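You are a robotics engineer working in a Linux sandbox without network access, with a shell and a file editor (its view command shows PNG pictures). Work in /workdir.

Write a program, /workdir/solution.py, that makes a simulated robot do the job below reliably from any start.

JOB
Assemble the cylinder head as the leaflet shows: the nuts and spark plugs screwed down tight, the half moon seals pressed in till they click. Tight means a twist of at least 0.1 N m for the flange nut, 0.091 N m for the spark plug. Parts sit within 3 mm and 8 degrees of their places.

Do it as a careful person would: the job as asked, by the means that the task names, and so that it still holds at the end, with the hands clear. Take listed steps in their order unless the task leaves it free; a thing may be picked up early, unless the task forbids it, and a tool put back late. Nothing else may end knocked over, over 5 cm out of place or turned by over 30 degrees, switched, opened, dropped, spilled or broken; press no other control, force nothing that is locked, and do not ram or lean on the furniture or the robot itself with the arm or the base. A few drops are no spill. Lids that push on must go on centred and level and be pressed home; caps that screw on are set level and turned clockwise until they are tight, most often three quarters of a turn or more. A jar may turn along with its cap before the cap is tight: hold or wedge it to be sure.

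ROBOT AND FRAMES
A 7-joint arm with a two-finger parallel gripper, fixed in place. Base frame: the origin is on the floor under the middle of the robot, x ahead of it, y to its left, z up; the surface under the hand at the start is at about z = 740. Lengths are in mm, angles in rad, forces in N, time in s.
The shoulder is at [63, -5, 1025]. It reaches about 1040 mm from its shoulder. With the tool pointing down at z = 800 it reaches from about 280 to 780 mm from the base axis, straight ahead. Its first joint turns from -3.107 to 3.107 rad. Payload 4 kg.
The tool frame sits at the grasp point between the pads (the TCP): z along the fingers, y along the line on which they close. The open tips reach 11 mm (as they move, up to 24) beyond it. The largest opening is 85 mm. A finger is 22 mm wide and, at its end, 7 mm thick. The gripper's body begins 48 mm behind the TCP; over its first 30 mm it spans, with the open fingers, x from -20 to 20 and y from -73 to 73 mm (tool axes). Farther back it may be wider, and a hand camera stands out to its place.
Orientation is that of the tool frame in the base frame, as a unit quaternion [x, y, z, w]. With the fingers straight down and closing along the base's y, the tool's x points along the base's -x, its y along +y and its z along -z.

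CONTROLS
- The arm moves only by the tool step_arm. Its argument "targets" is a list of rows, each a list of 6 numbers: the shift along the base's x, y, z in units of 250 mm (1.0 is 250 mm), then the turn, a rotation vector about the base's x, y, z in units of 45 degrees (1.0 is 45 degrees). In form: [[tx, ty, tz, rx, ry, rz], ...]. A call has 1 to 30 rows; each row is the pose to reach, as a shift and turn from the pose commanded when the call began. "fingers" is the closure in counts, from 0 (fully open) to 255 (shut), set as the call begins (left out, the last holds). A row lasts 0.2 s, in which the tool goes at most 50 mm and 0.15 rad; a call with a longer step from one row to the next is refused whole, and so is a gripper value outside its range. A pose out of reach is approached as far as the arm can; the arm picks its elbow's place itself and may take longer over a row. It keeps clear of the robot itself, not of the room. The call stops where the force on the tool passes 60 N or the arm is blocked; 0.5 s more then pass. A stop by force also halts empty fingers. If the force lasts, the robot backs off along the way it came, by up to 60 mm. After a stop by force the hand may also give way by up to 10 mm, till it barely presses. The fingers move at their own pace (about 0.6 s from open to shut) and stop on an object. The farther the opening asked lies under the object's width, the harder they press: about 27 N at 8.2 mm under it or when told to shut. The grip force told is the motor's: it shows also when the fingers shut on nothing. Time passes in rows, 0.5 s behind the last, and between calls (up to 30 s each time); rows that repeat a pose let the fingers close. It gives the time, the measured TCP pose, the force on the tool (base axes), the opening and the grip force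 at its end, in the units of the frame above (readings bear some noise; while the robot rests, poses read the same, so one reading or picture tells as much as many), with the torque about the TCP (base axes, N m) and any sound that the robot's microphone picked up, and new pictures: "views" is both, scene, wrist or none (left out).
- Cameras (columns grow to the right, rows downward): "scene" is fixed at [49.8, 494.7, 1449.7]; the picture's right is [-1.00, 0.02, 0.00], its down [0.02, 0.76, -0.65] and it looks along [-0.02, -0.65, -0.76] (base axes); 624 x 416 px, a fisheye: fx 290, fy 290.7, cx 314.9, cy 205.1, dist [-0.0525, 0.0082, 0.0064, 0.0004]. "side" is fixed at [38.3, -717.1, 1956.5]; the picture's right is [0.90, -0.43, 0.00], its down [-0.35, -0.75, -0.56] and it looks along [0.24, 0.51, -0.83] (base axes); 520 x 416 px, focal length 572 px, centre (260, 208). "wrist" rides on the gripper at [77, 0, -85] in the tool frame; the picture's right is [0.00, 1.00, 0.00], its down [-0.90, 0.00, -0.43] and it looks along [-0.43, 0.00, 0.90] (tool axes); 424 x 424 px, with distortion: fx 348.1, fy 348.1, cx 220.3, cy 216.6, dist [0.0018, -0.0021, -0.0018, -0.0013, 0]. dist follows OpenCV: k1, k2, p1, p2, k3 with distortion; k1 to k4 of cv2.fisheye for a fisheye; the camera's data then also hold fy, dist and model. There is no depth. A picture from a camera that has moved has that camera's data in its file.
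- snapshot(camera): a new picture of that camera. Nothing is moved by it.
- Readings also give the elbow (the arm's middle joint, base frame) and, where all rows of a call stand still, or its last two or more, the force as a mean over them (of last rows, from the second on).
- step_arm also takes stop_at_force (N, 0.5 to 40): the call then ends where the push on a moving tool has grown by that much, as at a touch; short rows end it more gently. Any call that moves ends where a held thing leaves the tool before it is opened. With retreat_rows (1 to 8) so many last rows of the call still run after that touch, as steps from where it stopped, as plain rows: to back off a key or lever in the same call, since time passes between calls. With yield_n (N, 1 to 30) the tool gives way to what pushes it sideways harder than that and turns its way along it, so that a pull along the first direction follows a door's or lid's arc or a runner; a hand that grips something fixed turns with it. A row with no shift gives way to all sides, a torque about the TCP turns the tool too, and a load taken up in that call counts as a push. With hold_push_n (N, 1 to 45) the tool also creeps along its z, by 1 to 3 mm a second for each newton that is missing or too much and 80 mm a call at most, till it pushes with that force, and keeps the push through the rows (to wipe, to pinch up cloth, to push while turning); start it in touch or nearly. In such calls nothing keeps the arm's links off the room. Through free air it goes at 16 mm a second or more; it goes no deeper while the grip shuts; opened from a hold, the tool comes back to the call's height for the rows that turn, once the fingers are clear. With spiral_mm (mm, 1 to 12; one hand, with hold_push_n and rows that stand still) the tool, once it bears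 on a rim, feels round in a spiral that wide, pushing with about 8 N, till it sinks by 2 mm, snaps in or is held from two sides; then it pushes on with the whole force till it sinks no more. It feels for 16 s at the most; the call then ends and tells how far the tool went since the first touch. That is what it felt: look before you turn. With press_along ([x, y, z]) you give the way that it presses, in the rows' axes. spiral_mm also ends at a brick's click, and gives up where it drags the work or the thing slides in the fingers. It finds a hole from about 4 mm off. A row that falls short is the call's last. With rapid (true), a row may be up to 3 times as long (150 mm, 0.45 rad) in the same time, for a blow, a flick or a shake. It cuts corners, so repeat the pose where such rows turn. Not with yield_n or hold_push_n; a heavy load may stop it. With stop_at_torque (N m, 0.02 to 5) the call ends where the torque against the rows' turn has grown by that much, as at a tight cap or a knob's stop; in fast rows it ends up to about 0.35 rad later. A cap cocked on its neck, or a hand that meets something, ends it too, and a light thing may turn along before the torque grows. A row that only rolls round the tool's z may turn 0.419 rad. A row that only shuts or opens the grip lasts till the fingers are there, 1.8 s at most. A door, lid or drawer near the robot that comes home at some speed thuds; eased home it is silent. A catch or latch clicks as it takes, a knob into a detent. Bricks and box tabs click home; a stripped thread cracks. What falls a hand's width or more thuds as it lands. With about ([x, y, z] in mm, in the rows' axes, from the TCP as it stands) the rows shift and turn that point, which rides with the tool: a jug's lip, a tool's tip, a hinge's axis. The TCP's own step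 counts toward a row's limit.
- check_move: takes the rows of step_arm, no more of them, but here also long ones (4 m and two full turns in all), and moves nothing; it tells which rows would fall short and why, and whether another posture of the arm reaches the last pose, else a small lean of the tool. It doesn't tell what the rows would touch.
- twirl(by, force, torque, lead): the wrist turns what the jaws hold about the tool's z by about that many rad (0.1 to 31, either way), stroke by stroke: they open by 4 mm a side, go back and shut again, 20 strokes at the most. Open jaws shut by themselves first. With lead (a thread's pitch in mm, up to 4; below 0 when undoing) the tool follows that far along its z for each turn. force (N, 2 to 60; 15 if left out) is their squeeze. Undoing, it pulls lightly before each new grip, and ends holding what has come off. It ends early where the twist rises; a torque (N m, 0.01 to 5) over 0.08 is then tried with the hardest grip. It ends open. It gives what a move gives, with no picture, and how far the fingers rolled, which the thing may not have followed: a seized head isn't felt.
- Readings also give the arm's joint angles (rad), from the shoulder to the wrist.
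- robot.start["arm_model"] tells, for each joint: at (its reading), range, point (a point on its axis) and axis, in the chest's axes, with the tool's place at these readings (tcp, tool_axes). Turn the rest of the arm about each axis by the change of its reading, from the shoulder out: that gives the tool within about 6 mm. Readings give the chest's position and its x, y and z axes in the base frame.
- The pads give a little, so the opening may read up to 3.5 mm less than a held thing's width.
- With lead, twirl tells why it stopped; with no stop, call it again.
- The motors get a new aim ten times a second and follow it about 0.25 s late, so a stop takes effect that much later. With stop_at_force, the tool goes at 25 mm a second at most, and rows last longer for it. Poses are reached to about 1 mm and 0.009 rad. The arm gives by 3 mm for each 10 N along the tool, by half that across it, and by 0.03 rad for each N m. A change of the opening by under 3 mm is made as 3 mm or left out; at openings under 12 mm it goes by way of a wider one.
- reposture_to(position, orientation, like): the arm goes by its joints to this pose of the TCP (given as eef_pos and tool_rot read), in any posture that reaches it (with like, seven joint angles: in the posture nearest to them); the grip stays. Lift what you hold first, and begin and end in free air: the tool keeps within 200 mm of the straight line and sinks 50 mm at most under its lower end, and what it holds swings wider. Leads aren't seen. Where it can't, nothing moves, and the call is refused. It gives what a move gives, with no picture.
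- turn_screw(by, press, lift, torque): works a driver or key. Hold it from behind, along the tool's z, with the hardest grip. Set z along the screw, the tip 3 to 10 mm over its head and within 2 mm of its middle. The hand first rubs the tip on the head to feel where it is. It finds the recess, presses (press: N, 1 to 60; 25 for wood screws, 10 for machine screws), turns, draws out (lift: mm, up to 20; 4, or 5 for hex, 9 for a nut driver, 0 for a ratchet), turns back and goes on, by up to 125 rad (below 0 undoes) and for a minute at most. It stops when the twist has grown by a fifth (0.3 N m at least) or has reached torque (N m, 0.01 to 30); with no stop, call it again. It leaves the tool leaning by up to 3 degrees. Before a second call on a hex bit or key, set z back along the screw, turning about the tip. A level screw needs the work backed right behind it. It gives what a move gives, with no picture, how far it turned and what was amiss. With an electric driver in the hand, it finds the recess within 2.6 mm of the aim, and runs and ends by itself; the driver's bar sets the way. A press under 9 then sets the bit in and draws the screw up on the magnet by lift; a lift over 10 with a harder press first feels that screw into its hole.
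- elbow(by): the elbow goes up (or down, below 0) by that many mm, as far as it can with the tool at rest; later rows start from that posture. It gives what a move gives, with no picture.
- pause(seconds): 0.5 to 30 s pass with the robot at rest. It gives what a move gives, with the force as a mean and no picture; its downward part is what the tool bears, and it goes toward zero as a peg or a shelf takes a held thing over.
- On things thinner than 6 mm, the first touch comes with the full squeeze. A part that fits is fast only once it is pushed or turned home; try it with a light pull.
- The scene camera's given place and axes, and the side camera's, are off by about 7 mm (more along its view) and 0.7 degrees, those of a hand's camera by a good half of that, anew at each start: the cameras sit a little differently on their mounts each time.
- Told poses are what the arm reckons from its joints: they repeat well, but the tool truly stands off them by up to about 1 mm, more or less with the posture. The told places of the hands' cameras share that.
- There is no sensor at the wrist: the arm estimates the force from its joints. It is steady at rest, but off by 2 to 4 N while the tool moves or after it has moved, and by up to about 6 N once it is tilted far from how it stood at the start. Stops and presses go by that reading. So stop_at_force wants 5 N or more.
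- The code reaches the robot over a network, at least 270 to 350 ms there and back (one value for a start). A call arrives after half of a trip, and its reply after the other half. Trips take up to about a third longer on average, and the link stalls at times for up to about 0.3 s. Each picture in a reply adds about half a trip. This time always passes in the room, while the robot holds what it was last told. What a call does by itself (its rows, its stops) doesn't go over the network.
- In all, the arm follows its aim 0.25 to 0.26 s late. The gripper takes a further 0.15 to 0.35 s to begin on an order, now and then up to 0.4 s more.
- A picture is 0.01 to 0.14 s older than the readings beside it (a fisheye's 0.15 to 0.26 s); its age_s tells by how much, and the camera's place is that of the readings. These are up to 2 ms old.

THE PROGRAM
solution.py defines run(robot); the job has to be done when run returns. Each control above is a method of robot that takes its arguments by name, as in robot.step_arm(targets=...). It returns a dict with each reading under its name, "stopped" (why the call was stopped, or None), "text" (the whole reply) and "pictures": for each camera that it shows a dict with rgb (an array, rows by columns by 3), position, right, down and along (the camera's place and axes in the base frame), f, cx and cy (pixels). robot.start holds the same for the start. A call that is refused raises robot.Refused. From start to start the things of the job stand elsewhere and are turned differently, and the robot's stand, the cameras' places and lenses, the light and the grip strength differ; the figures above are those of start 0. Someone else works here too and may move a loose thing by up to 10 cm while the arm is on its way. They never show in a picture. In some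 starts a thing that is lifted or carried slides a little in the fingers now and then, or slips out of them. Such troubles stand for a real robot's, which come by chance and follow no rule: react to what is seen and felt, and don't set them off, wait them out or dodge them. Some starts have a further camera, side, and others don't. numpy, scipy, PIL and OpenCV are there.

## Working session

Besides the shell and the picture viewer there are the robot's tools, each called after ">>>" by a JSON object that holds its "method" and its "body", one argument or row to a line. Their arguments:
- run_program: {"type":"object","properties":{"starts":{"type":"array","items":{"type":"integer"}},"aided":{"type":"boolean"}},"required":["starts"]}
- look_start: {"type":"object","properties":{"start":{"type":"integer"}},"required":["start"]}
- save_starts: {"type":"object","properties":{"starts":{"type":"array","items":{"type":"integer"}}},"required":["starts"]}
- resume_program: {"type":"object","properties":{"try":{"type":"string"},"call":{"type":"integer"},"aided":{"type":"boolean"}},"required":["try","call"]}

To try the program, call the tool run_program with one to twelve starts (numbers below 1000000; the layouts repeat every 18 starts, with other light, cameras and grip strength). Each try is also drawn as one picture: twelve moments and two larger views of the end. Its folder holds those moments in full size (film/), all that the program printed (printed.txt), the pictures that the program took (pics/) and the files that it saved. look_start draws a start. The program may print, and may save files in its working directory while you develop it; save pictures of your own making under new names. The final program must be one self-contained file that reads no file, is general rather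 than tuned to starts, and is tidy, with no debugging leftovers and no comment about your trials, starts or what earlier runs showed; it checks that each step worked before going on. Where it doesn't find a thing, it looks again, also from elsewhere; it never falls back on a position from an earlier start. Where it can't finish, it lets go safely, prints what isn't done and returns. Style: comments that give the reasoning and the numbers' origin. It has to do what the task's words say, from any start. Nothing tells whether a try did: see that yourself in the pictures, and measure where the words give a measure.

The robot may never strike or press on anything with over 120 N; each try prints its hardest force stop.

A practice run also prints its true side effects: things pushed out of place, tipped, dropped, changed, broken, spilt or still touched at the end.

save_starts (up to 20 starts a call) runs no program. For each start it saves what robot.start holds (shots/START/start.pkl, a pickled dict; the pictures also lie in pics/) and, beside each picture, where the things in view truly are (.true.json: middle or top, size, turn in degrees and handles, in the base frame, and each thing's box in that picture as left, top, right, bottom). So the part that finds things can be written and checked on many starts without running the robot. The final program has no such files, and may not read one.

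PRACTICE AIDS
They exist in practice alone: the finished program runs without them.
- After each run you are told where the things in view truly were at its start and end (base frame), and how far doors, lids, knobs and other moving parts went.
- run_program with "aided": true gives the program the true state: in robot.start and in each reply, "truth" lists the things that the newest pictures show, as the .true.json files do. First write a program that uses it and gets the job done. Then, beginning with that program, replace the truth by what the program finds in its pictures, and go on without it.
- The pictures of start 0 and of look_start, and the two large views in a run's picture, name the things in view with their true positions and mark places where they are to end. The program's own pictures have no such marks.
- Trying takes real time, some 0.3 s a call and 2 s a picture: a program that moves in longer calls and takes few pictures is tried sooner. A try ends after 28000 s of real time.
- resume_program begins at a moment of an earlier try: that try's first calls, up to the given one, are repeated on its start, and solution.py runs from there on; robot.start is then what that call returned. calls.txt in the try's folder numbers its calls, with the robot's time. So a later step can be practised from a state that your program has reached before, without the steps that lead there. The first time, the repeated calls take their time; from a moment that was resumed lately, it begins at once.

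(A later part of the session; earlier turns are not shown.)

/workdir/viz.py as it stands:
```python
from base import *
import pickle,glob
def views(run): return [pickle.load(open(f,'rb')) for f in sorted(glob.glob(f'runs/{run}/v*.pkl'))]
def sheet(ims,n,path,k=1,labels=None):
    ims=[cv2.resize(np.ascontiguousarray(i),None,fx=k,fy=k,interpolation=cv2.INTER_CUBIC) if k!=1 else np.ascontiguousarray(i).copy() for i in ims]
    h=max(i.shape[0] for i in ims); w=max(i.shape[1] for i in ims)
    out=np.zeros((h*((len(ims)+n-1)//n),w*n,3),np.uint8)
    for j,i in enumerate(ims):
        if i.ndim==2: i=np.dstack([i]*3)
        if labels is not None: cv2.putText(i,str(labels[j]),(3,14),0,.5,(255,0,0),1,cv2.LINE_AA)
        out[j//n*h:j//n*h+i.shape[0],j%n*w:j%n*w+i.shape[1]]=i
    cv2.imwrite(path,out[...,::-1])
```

View /workdir/tmp/m0.png

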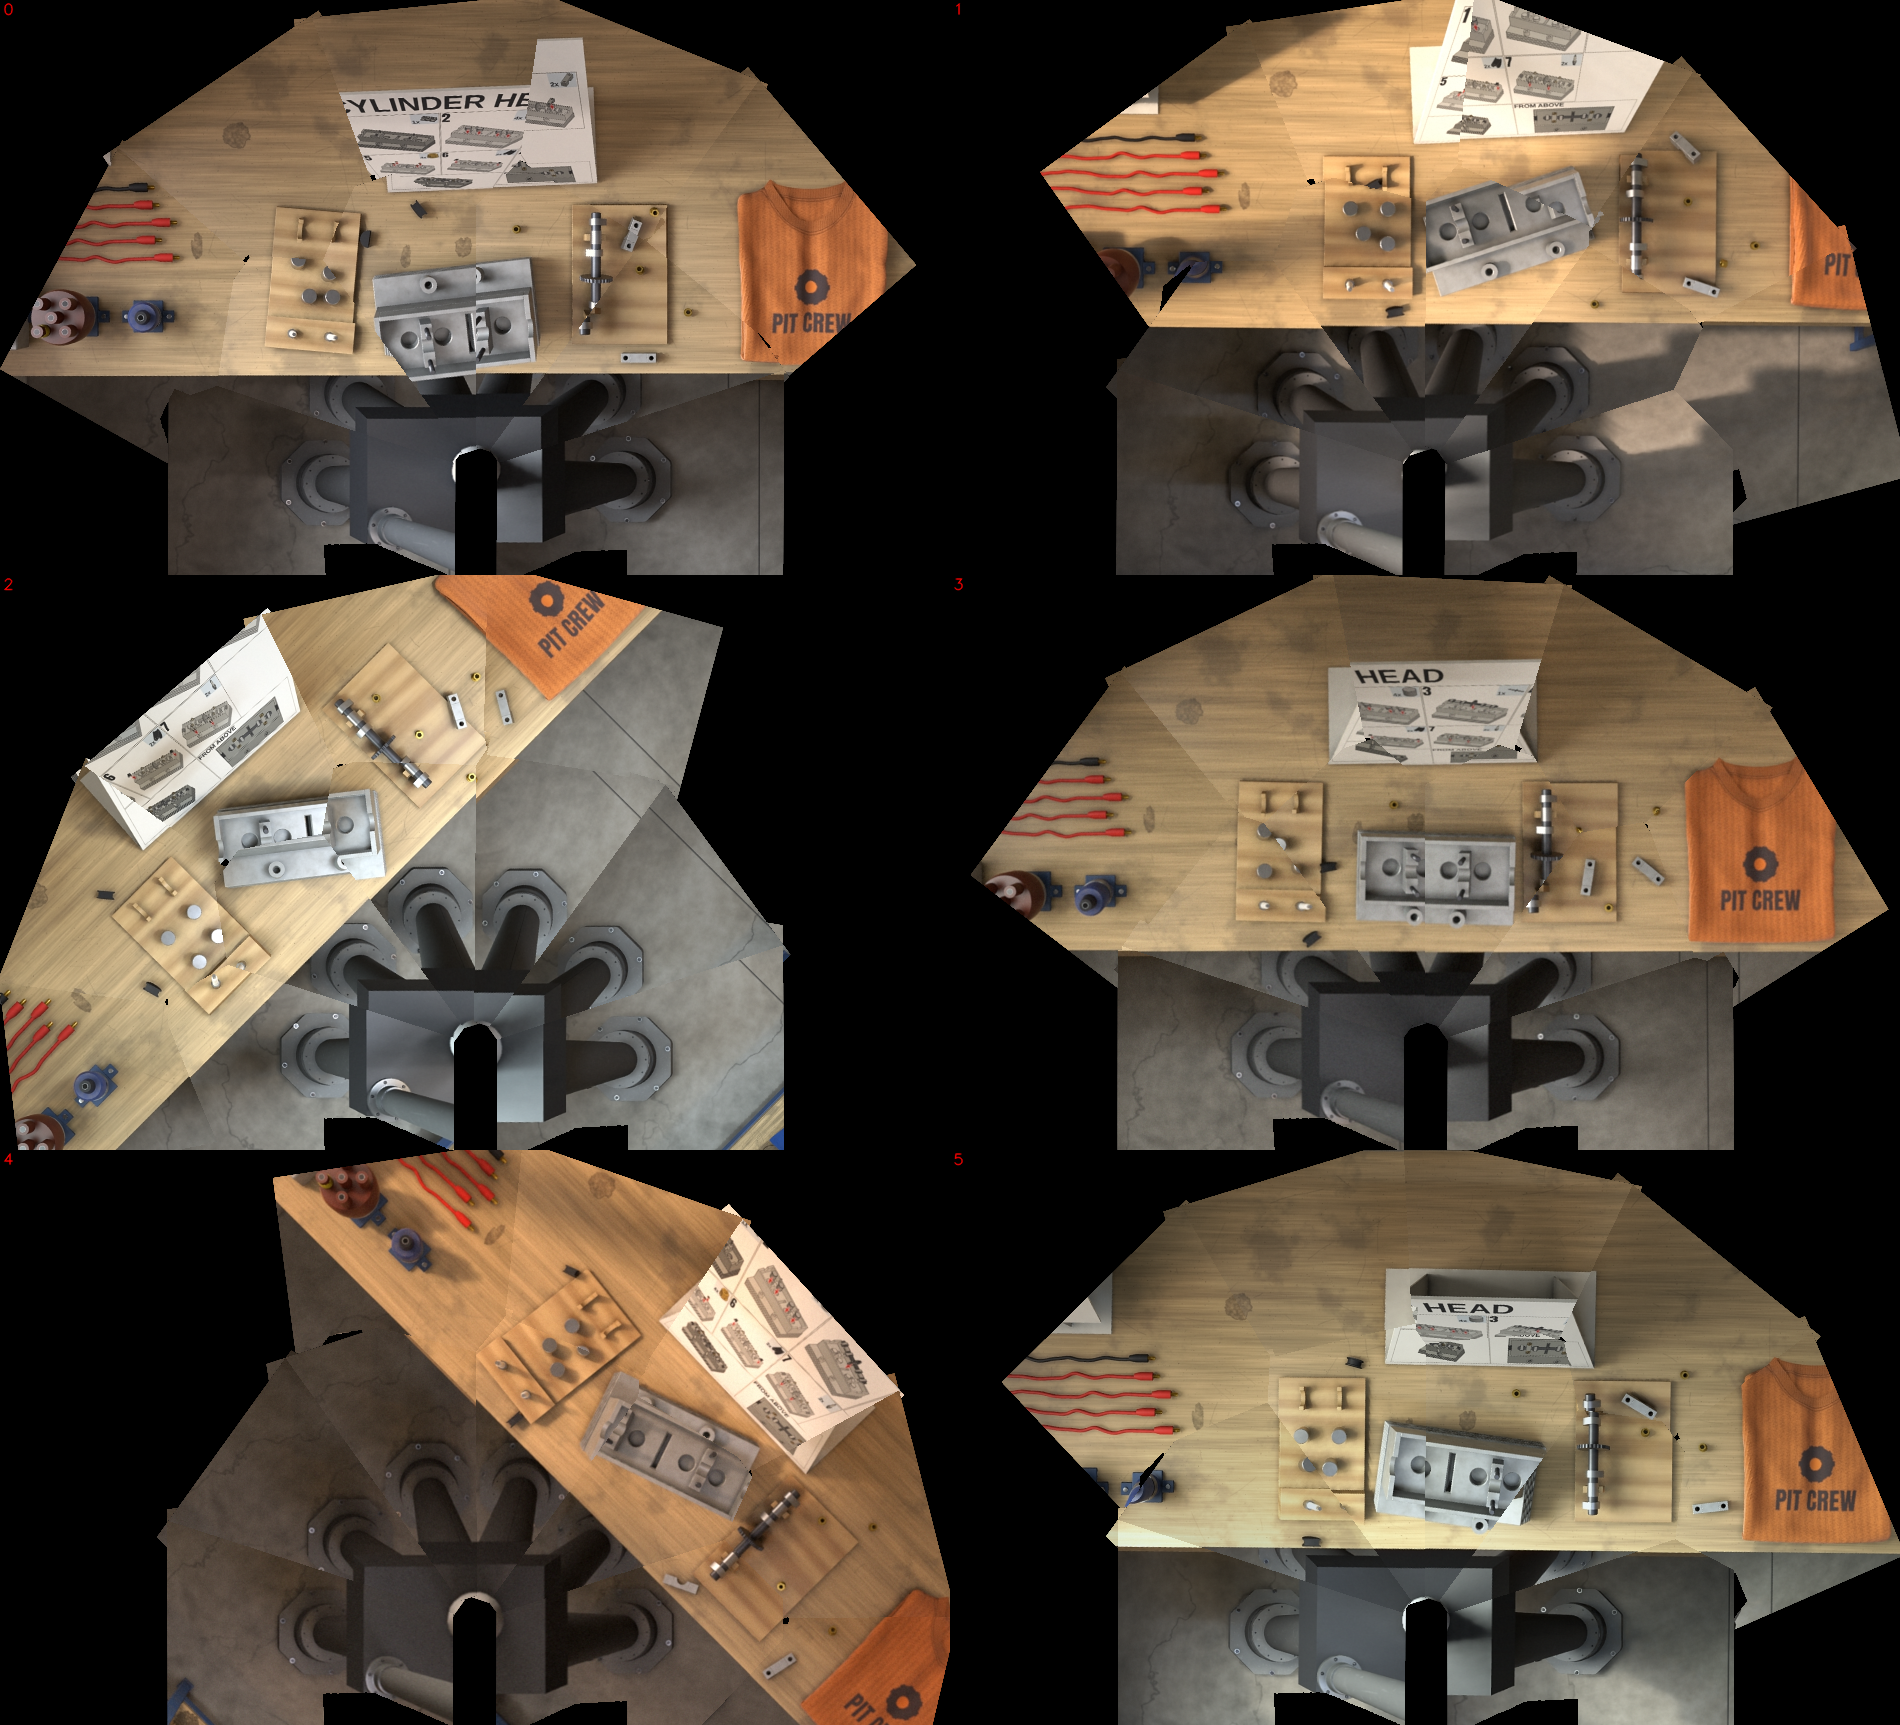

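View /workdir/tmp/m1.png

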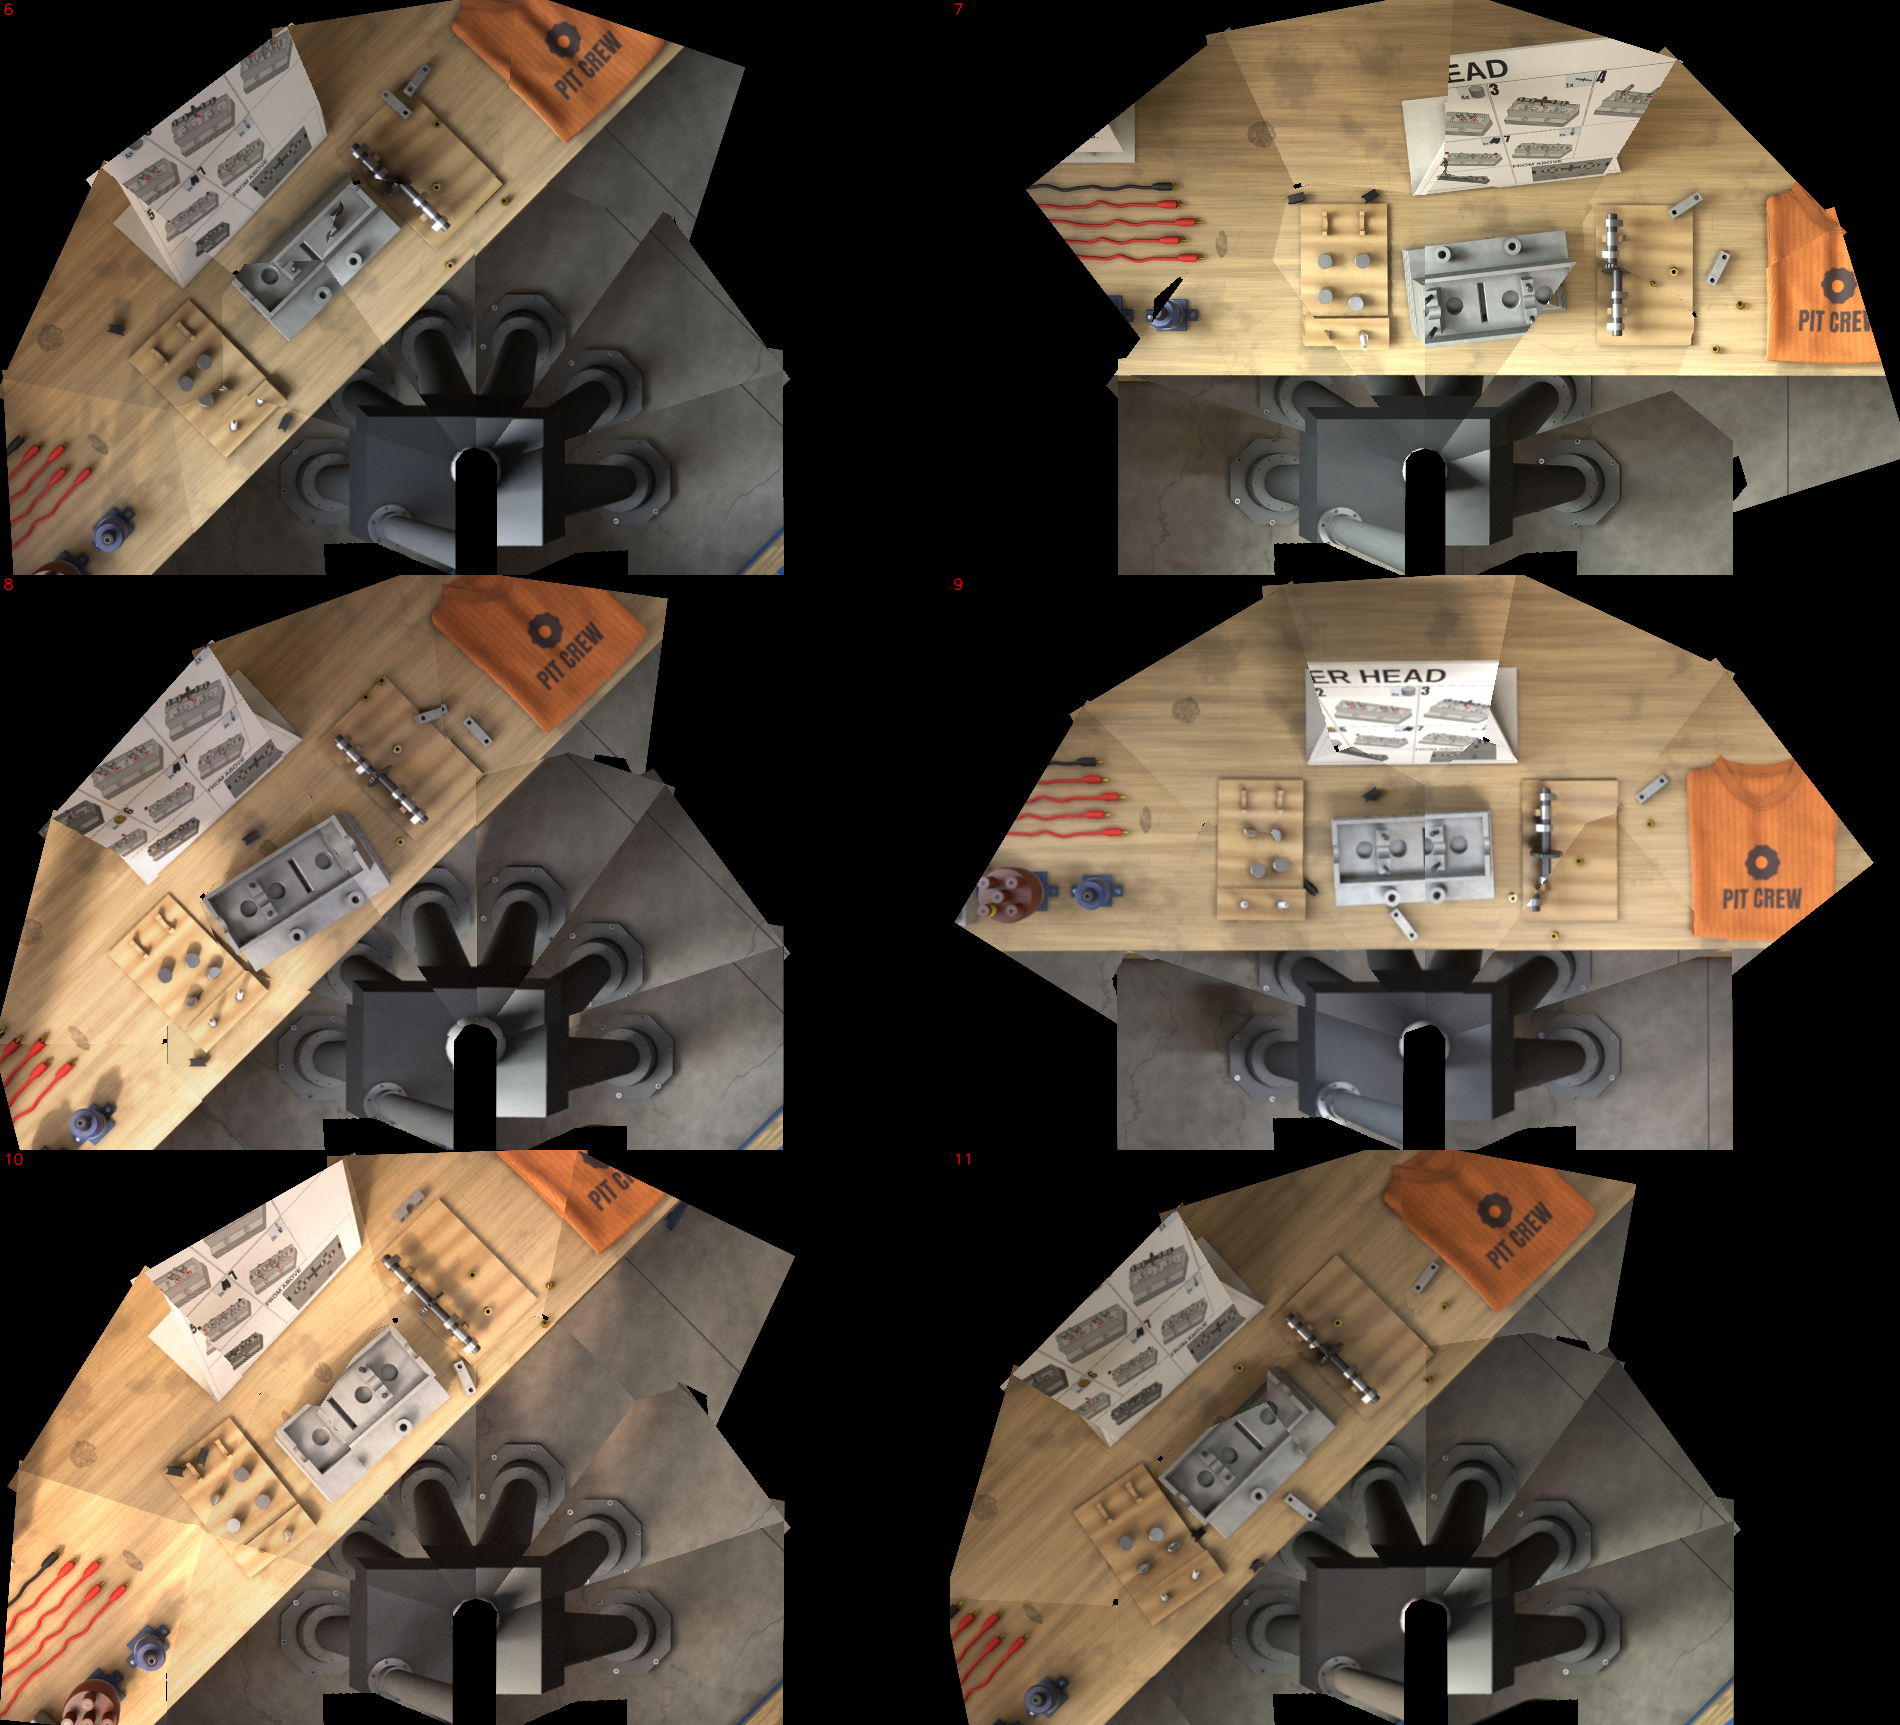

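View /workdir/tmp/m2.png

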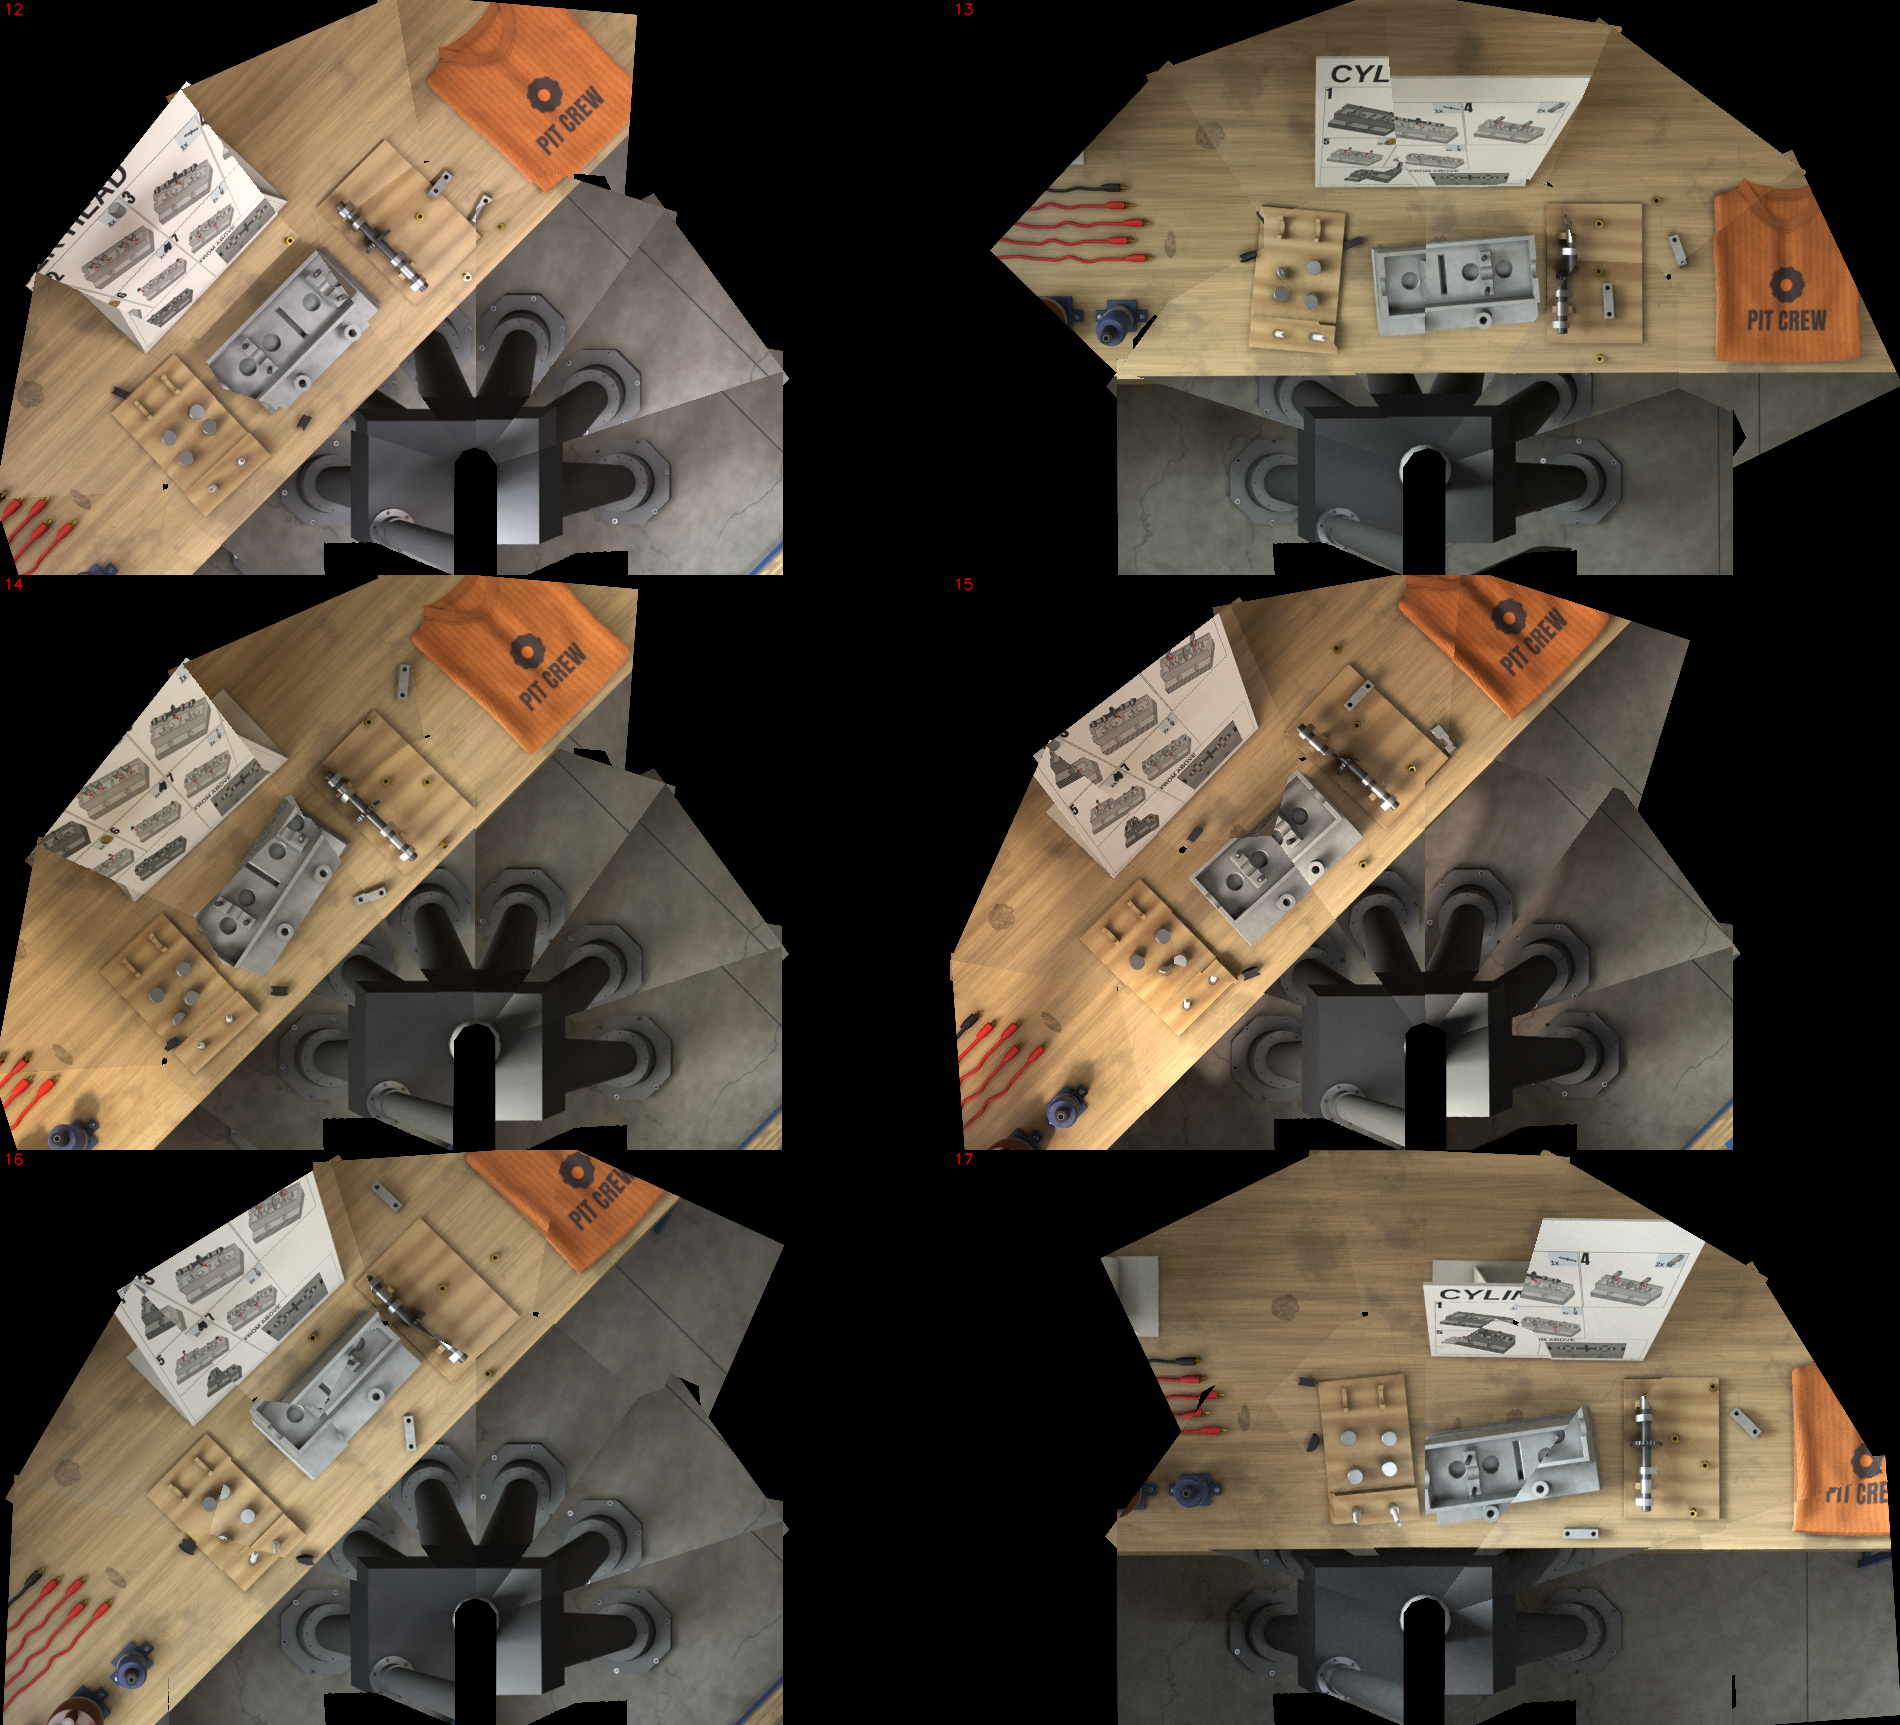

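```bash
cd /workdir && cat fitparts.py | head -80; python - <<'E'
from fitlib import *
V=[v for v in views('005_start0') if v.get('pictures')]
ims=[];lab=[]
for i in range(4,21):
    v=V[i]; c=Cam(v['pictures']['wrist'])
    k=80 if i in(11,12,13,18,19,20) else 50
    ims.append(cv2.resize(c.rgb[216-k:216+k,220-k:220+k],(300,300),interpolation=cv2.INTER_CUBIC)); lab.append(i)
sheet(ims,6,'tmp/a.png',1,lab)
E
```

```text
from fithead import *
V=views('005_start0'); V=[v for v in V if v['pictures']]; C=[Cam(v['pictures']['wrist']) for v in V]
_,PH=pickle.load(open('tmp/head9b.pkl','rb'))
x,P,R,t,K=bundle(C[:4],head,PH,[],[389,34,740,0,0,np.radians(97)])
print(x[:3],np.degrees(x[3:6]),x[6:9],1e3*x[9:12]); mount=x[6:12]
out=[]
def go(model,P0,idx,pose,fix=(),crop=50,C=C,mount=mount,**k):
    x,P,R,t,K=bundle([C[i] for i in idx],model,P0,[a for a in P0 if a not in fix],pose,mount,fitmount=False,**k)
    print(model.__name__,x[:3],np.degrees(x[3:6]),{k:round(float(v),2) for k,v in P.items()})
    for kk in K[:3]: out.append(cv2.resize(overlay(kk,model,P,R,t,z=200/crop,crop=crop),(400,400)))
def near(c,r,n,eye,u=(1,0,0),v=(0,1,0),span=1.35):
    e=eye-np.array(c); a=np.arctan2(e@v,e@u); return arc(c,r,n,u,v,a-span,a+span)
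def seal(P,eye):
    g=type('P',(),P);E=[]
    for s in(-1,1):
        E+=[line([s*g.h,-g.R,0],[s*g.h,g.R,0],12)]
        for k in(-1,1): E+=[line([s*g.hi,k*g.r,0],[s*g.hi,k*g.R,0],2,.3),line([s*g.hi,k*g.R,0],[s*g.h,k*g.R,0],1,.5)]
        E+=[line([-g.hi,s*g.r,0],[g.hi,s*g.r,0],4,.2)]
    s=np.sign(eye[0]); E+=[arc([s*g.h,0,0],g.R,24,(0,1,0),(0,0,-1),0,np.pi)]
    return np.vstack(E),[([-g.h,-g.r,-8],[g.h,g.r,0])]
go(seal,dict(h=7.5,hi=4.5,R=17.5,r=14),(5,6,7,4),[581,113,757.5,0,0,np.radians(129)],ws=(6,5,4,3,2,2))
def nut(P,eye):
    g=type('P',(),P);E=[arc([0,0,g.H],g.r,20),near([0,0,0],g.R,10,eye),near([0,0,g.f],g.R,10,eye)]
    c=[np.array([np.cos(a),np.sin(a),0])*g.af/np.sqrt(3)+[0,0,g.H] for a in np.arange(7)*np.pi/3]
    E+=[line(c[i],c[i+1],4,.2) for i in range(6)]; return np.vstack(E),[]
for a0 in (-72,-42): go(nut,dict(H=11,r=4,R=8.5,f=2,af=13),(15,16,17),[374,-426,740,0,0,np.radians(a0)],crop=35,ws=(6,5,4,3,2,2),posefree=(0,1,2,5))
out[3:6]=[]
def cap(P,eye):
    g=type('P',(),P);E=[]
    for s in(-1,1):
        E+=[line([s*g.w,-g.L,0],[s*g.w,g.L,0],20),line([-g.w,s*g.L,0],[g.w,s*g.L,0],6),arc([0,s*g.y,0],g.r,16),arc([s*g.w,0,-g.H],g.n,10,(0,1,0),(0,0,1),0.2,np.pi-.2)]
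        E+=[line([s*g.w,k*g.n,-g.H],[s*g.w,k*g.L,-g.H],6) for k in (-1,1)]
    return np.vstack(E),[([-g.w,-g.L,-g.H],[g.w,g.L,0])]
go(cap,dict(w=9,L=34,y=25,r=4.5,H=18,n=10.3),(18,19,20),[532,-311,767,0,0,np.radians(-112)],crop=90,ws=(6,5,4,3,2,2))
def plug(P,eye):
    g=type('P',(),P);E=[arc([0,0,0],g.rt,12),sil([0,0,0],[0,0,-g.zt],g.rt,eye,4),sil([0,0,-g.zt-3],[0,0,-g.zh],g.rc,eye,12),near([0,0,-g.zb],g.rb,8,eye),near([0,0,-g.zh],g.rc,6,eye),near([0,0,-g.zt],g.rt,4,eye)]
    c=[np.array([np.cos(a),np.sin(a),0])*g.af/np.sqrt(3)-[0,0,g.zh] for a in np.arange(7)*np.pi/3+np.pi/6]
    E+=[line(c[i],c[i+1],4,.2) for i in range(6)]; return np.vstack(E),[([-4,-4,-60],[4,4,-8])]
go(plug,dict(rt=3,zt=7,zh=40,rc=5.2,zb=55,rb=8.5,af=16),(11,12,13),[335,369,817,0,0,np.radians(-95)],crop=110,ws=(6,5,4,3,2,2),posefree=(0,1,2,5))
V9=views('004_start9'); C9=[Cam(v['pictures']['wrist']) for v in V9]; m9=pickle.load(open('tmp/head9b.pkl','rb'))[0][6:12]
def cam(P,eye):
    g=type('P',(),P);E=[];X=np.array([1.,0,0]);u,v=(0,1,0),(0,0,1)
    for s in(-1,1):
        E+=[near(s*g.L*X,g.r,6,eye,u,v,1),sil(s*6*X,s*40*X,g.r,eye,8),sil(s*g.j0*X,s*g.j1*X,g.rj,eye,5),near(s*g.g*X,g.G,14,eye,u,v,1.3)]
        E+=[near(s*a*X,r,6,eye,u,v,.9) for a,r in((g.j0,g.rj),(g.j1,g.rj),(g.a0,g.rl),(g.a1,g.rl),(g.b0,g.rl),(g.b1,g.rl))]
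    return np.vstack(E),[([-3,-20,-20],[3,20,20])]
go(cam,dict(L=120,r=9,j0=62,j1=88,rj=10,g=3.5,G=27,a0=41,a1=53,b0=97,b1=109,rl=13),(20,21,22,23),[450,-234,781,0,0,0],crop=211,C=C9,mount=m9,ws=(6,5,4,3,2,2),posefree=(0,1,2,5),fix=('rl',))
sheet(out,5,'tmp/a.png')
```

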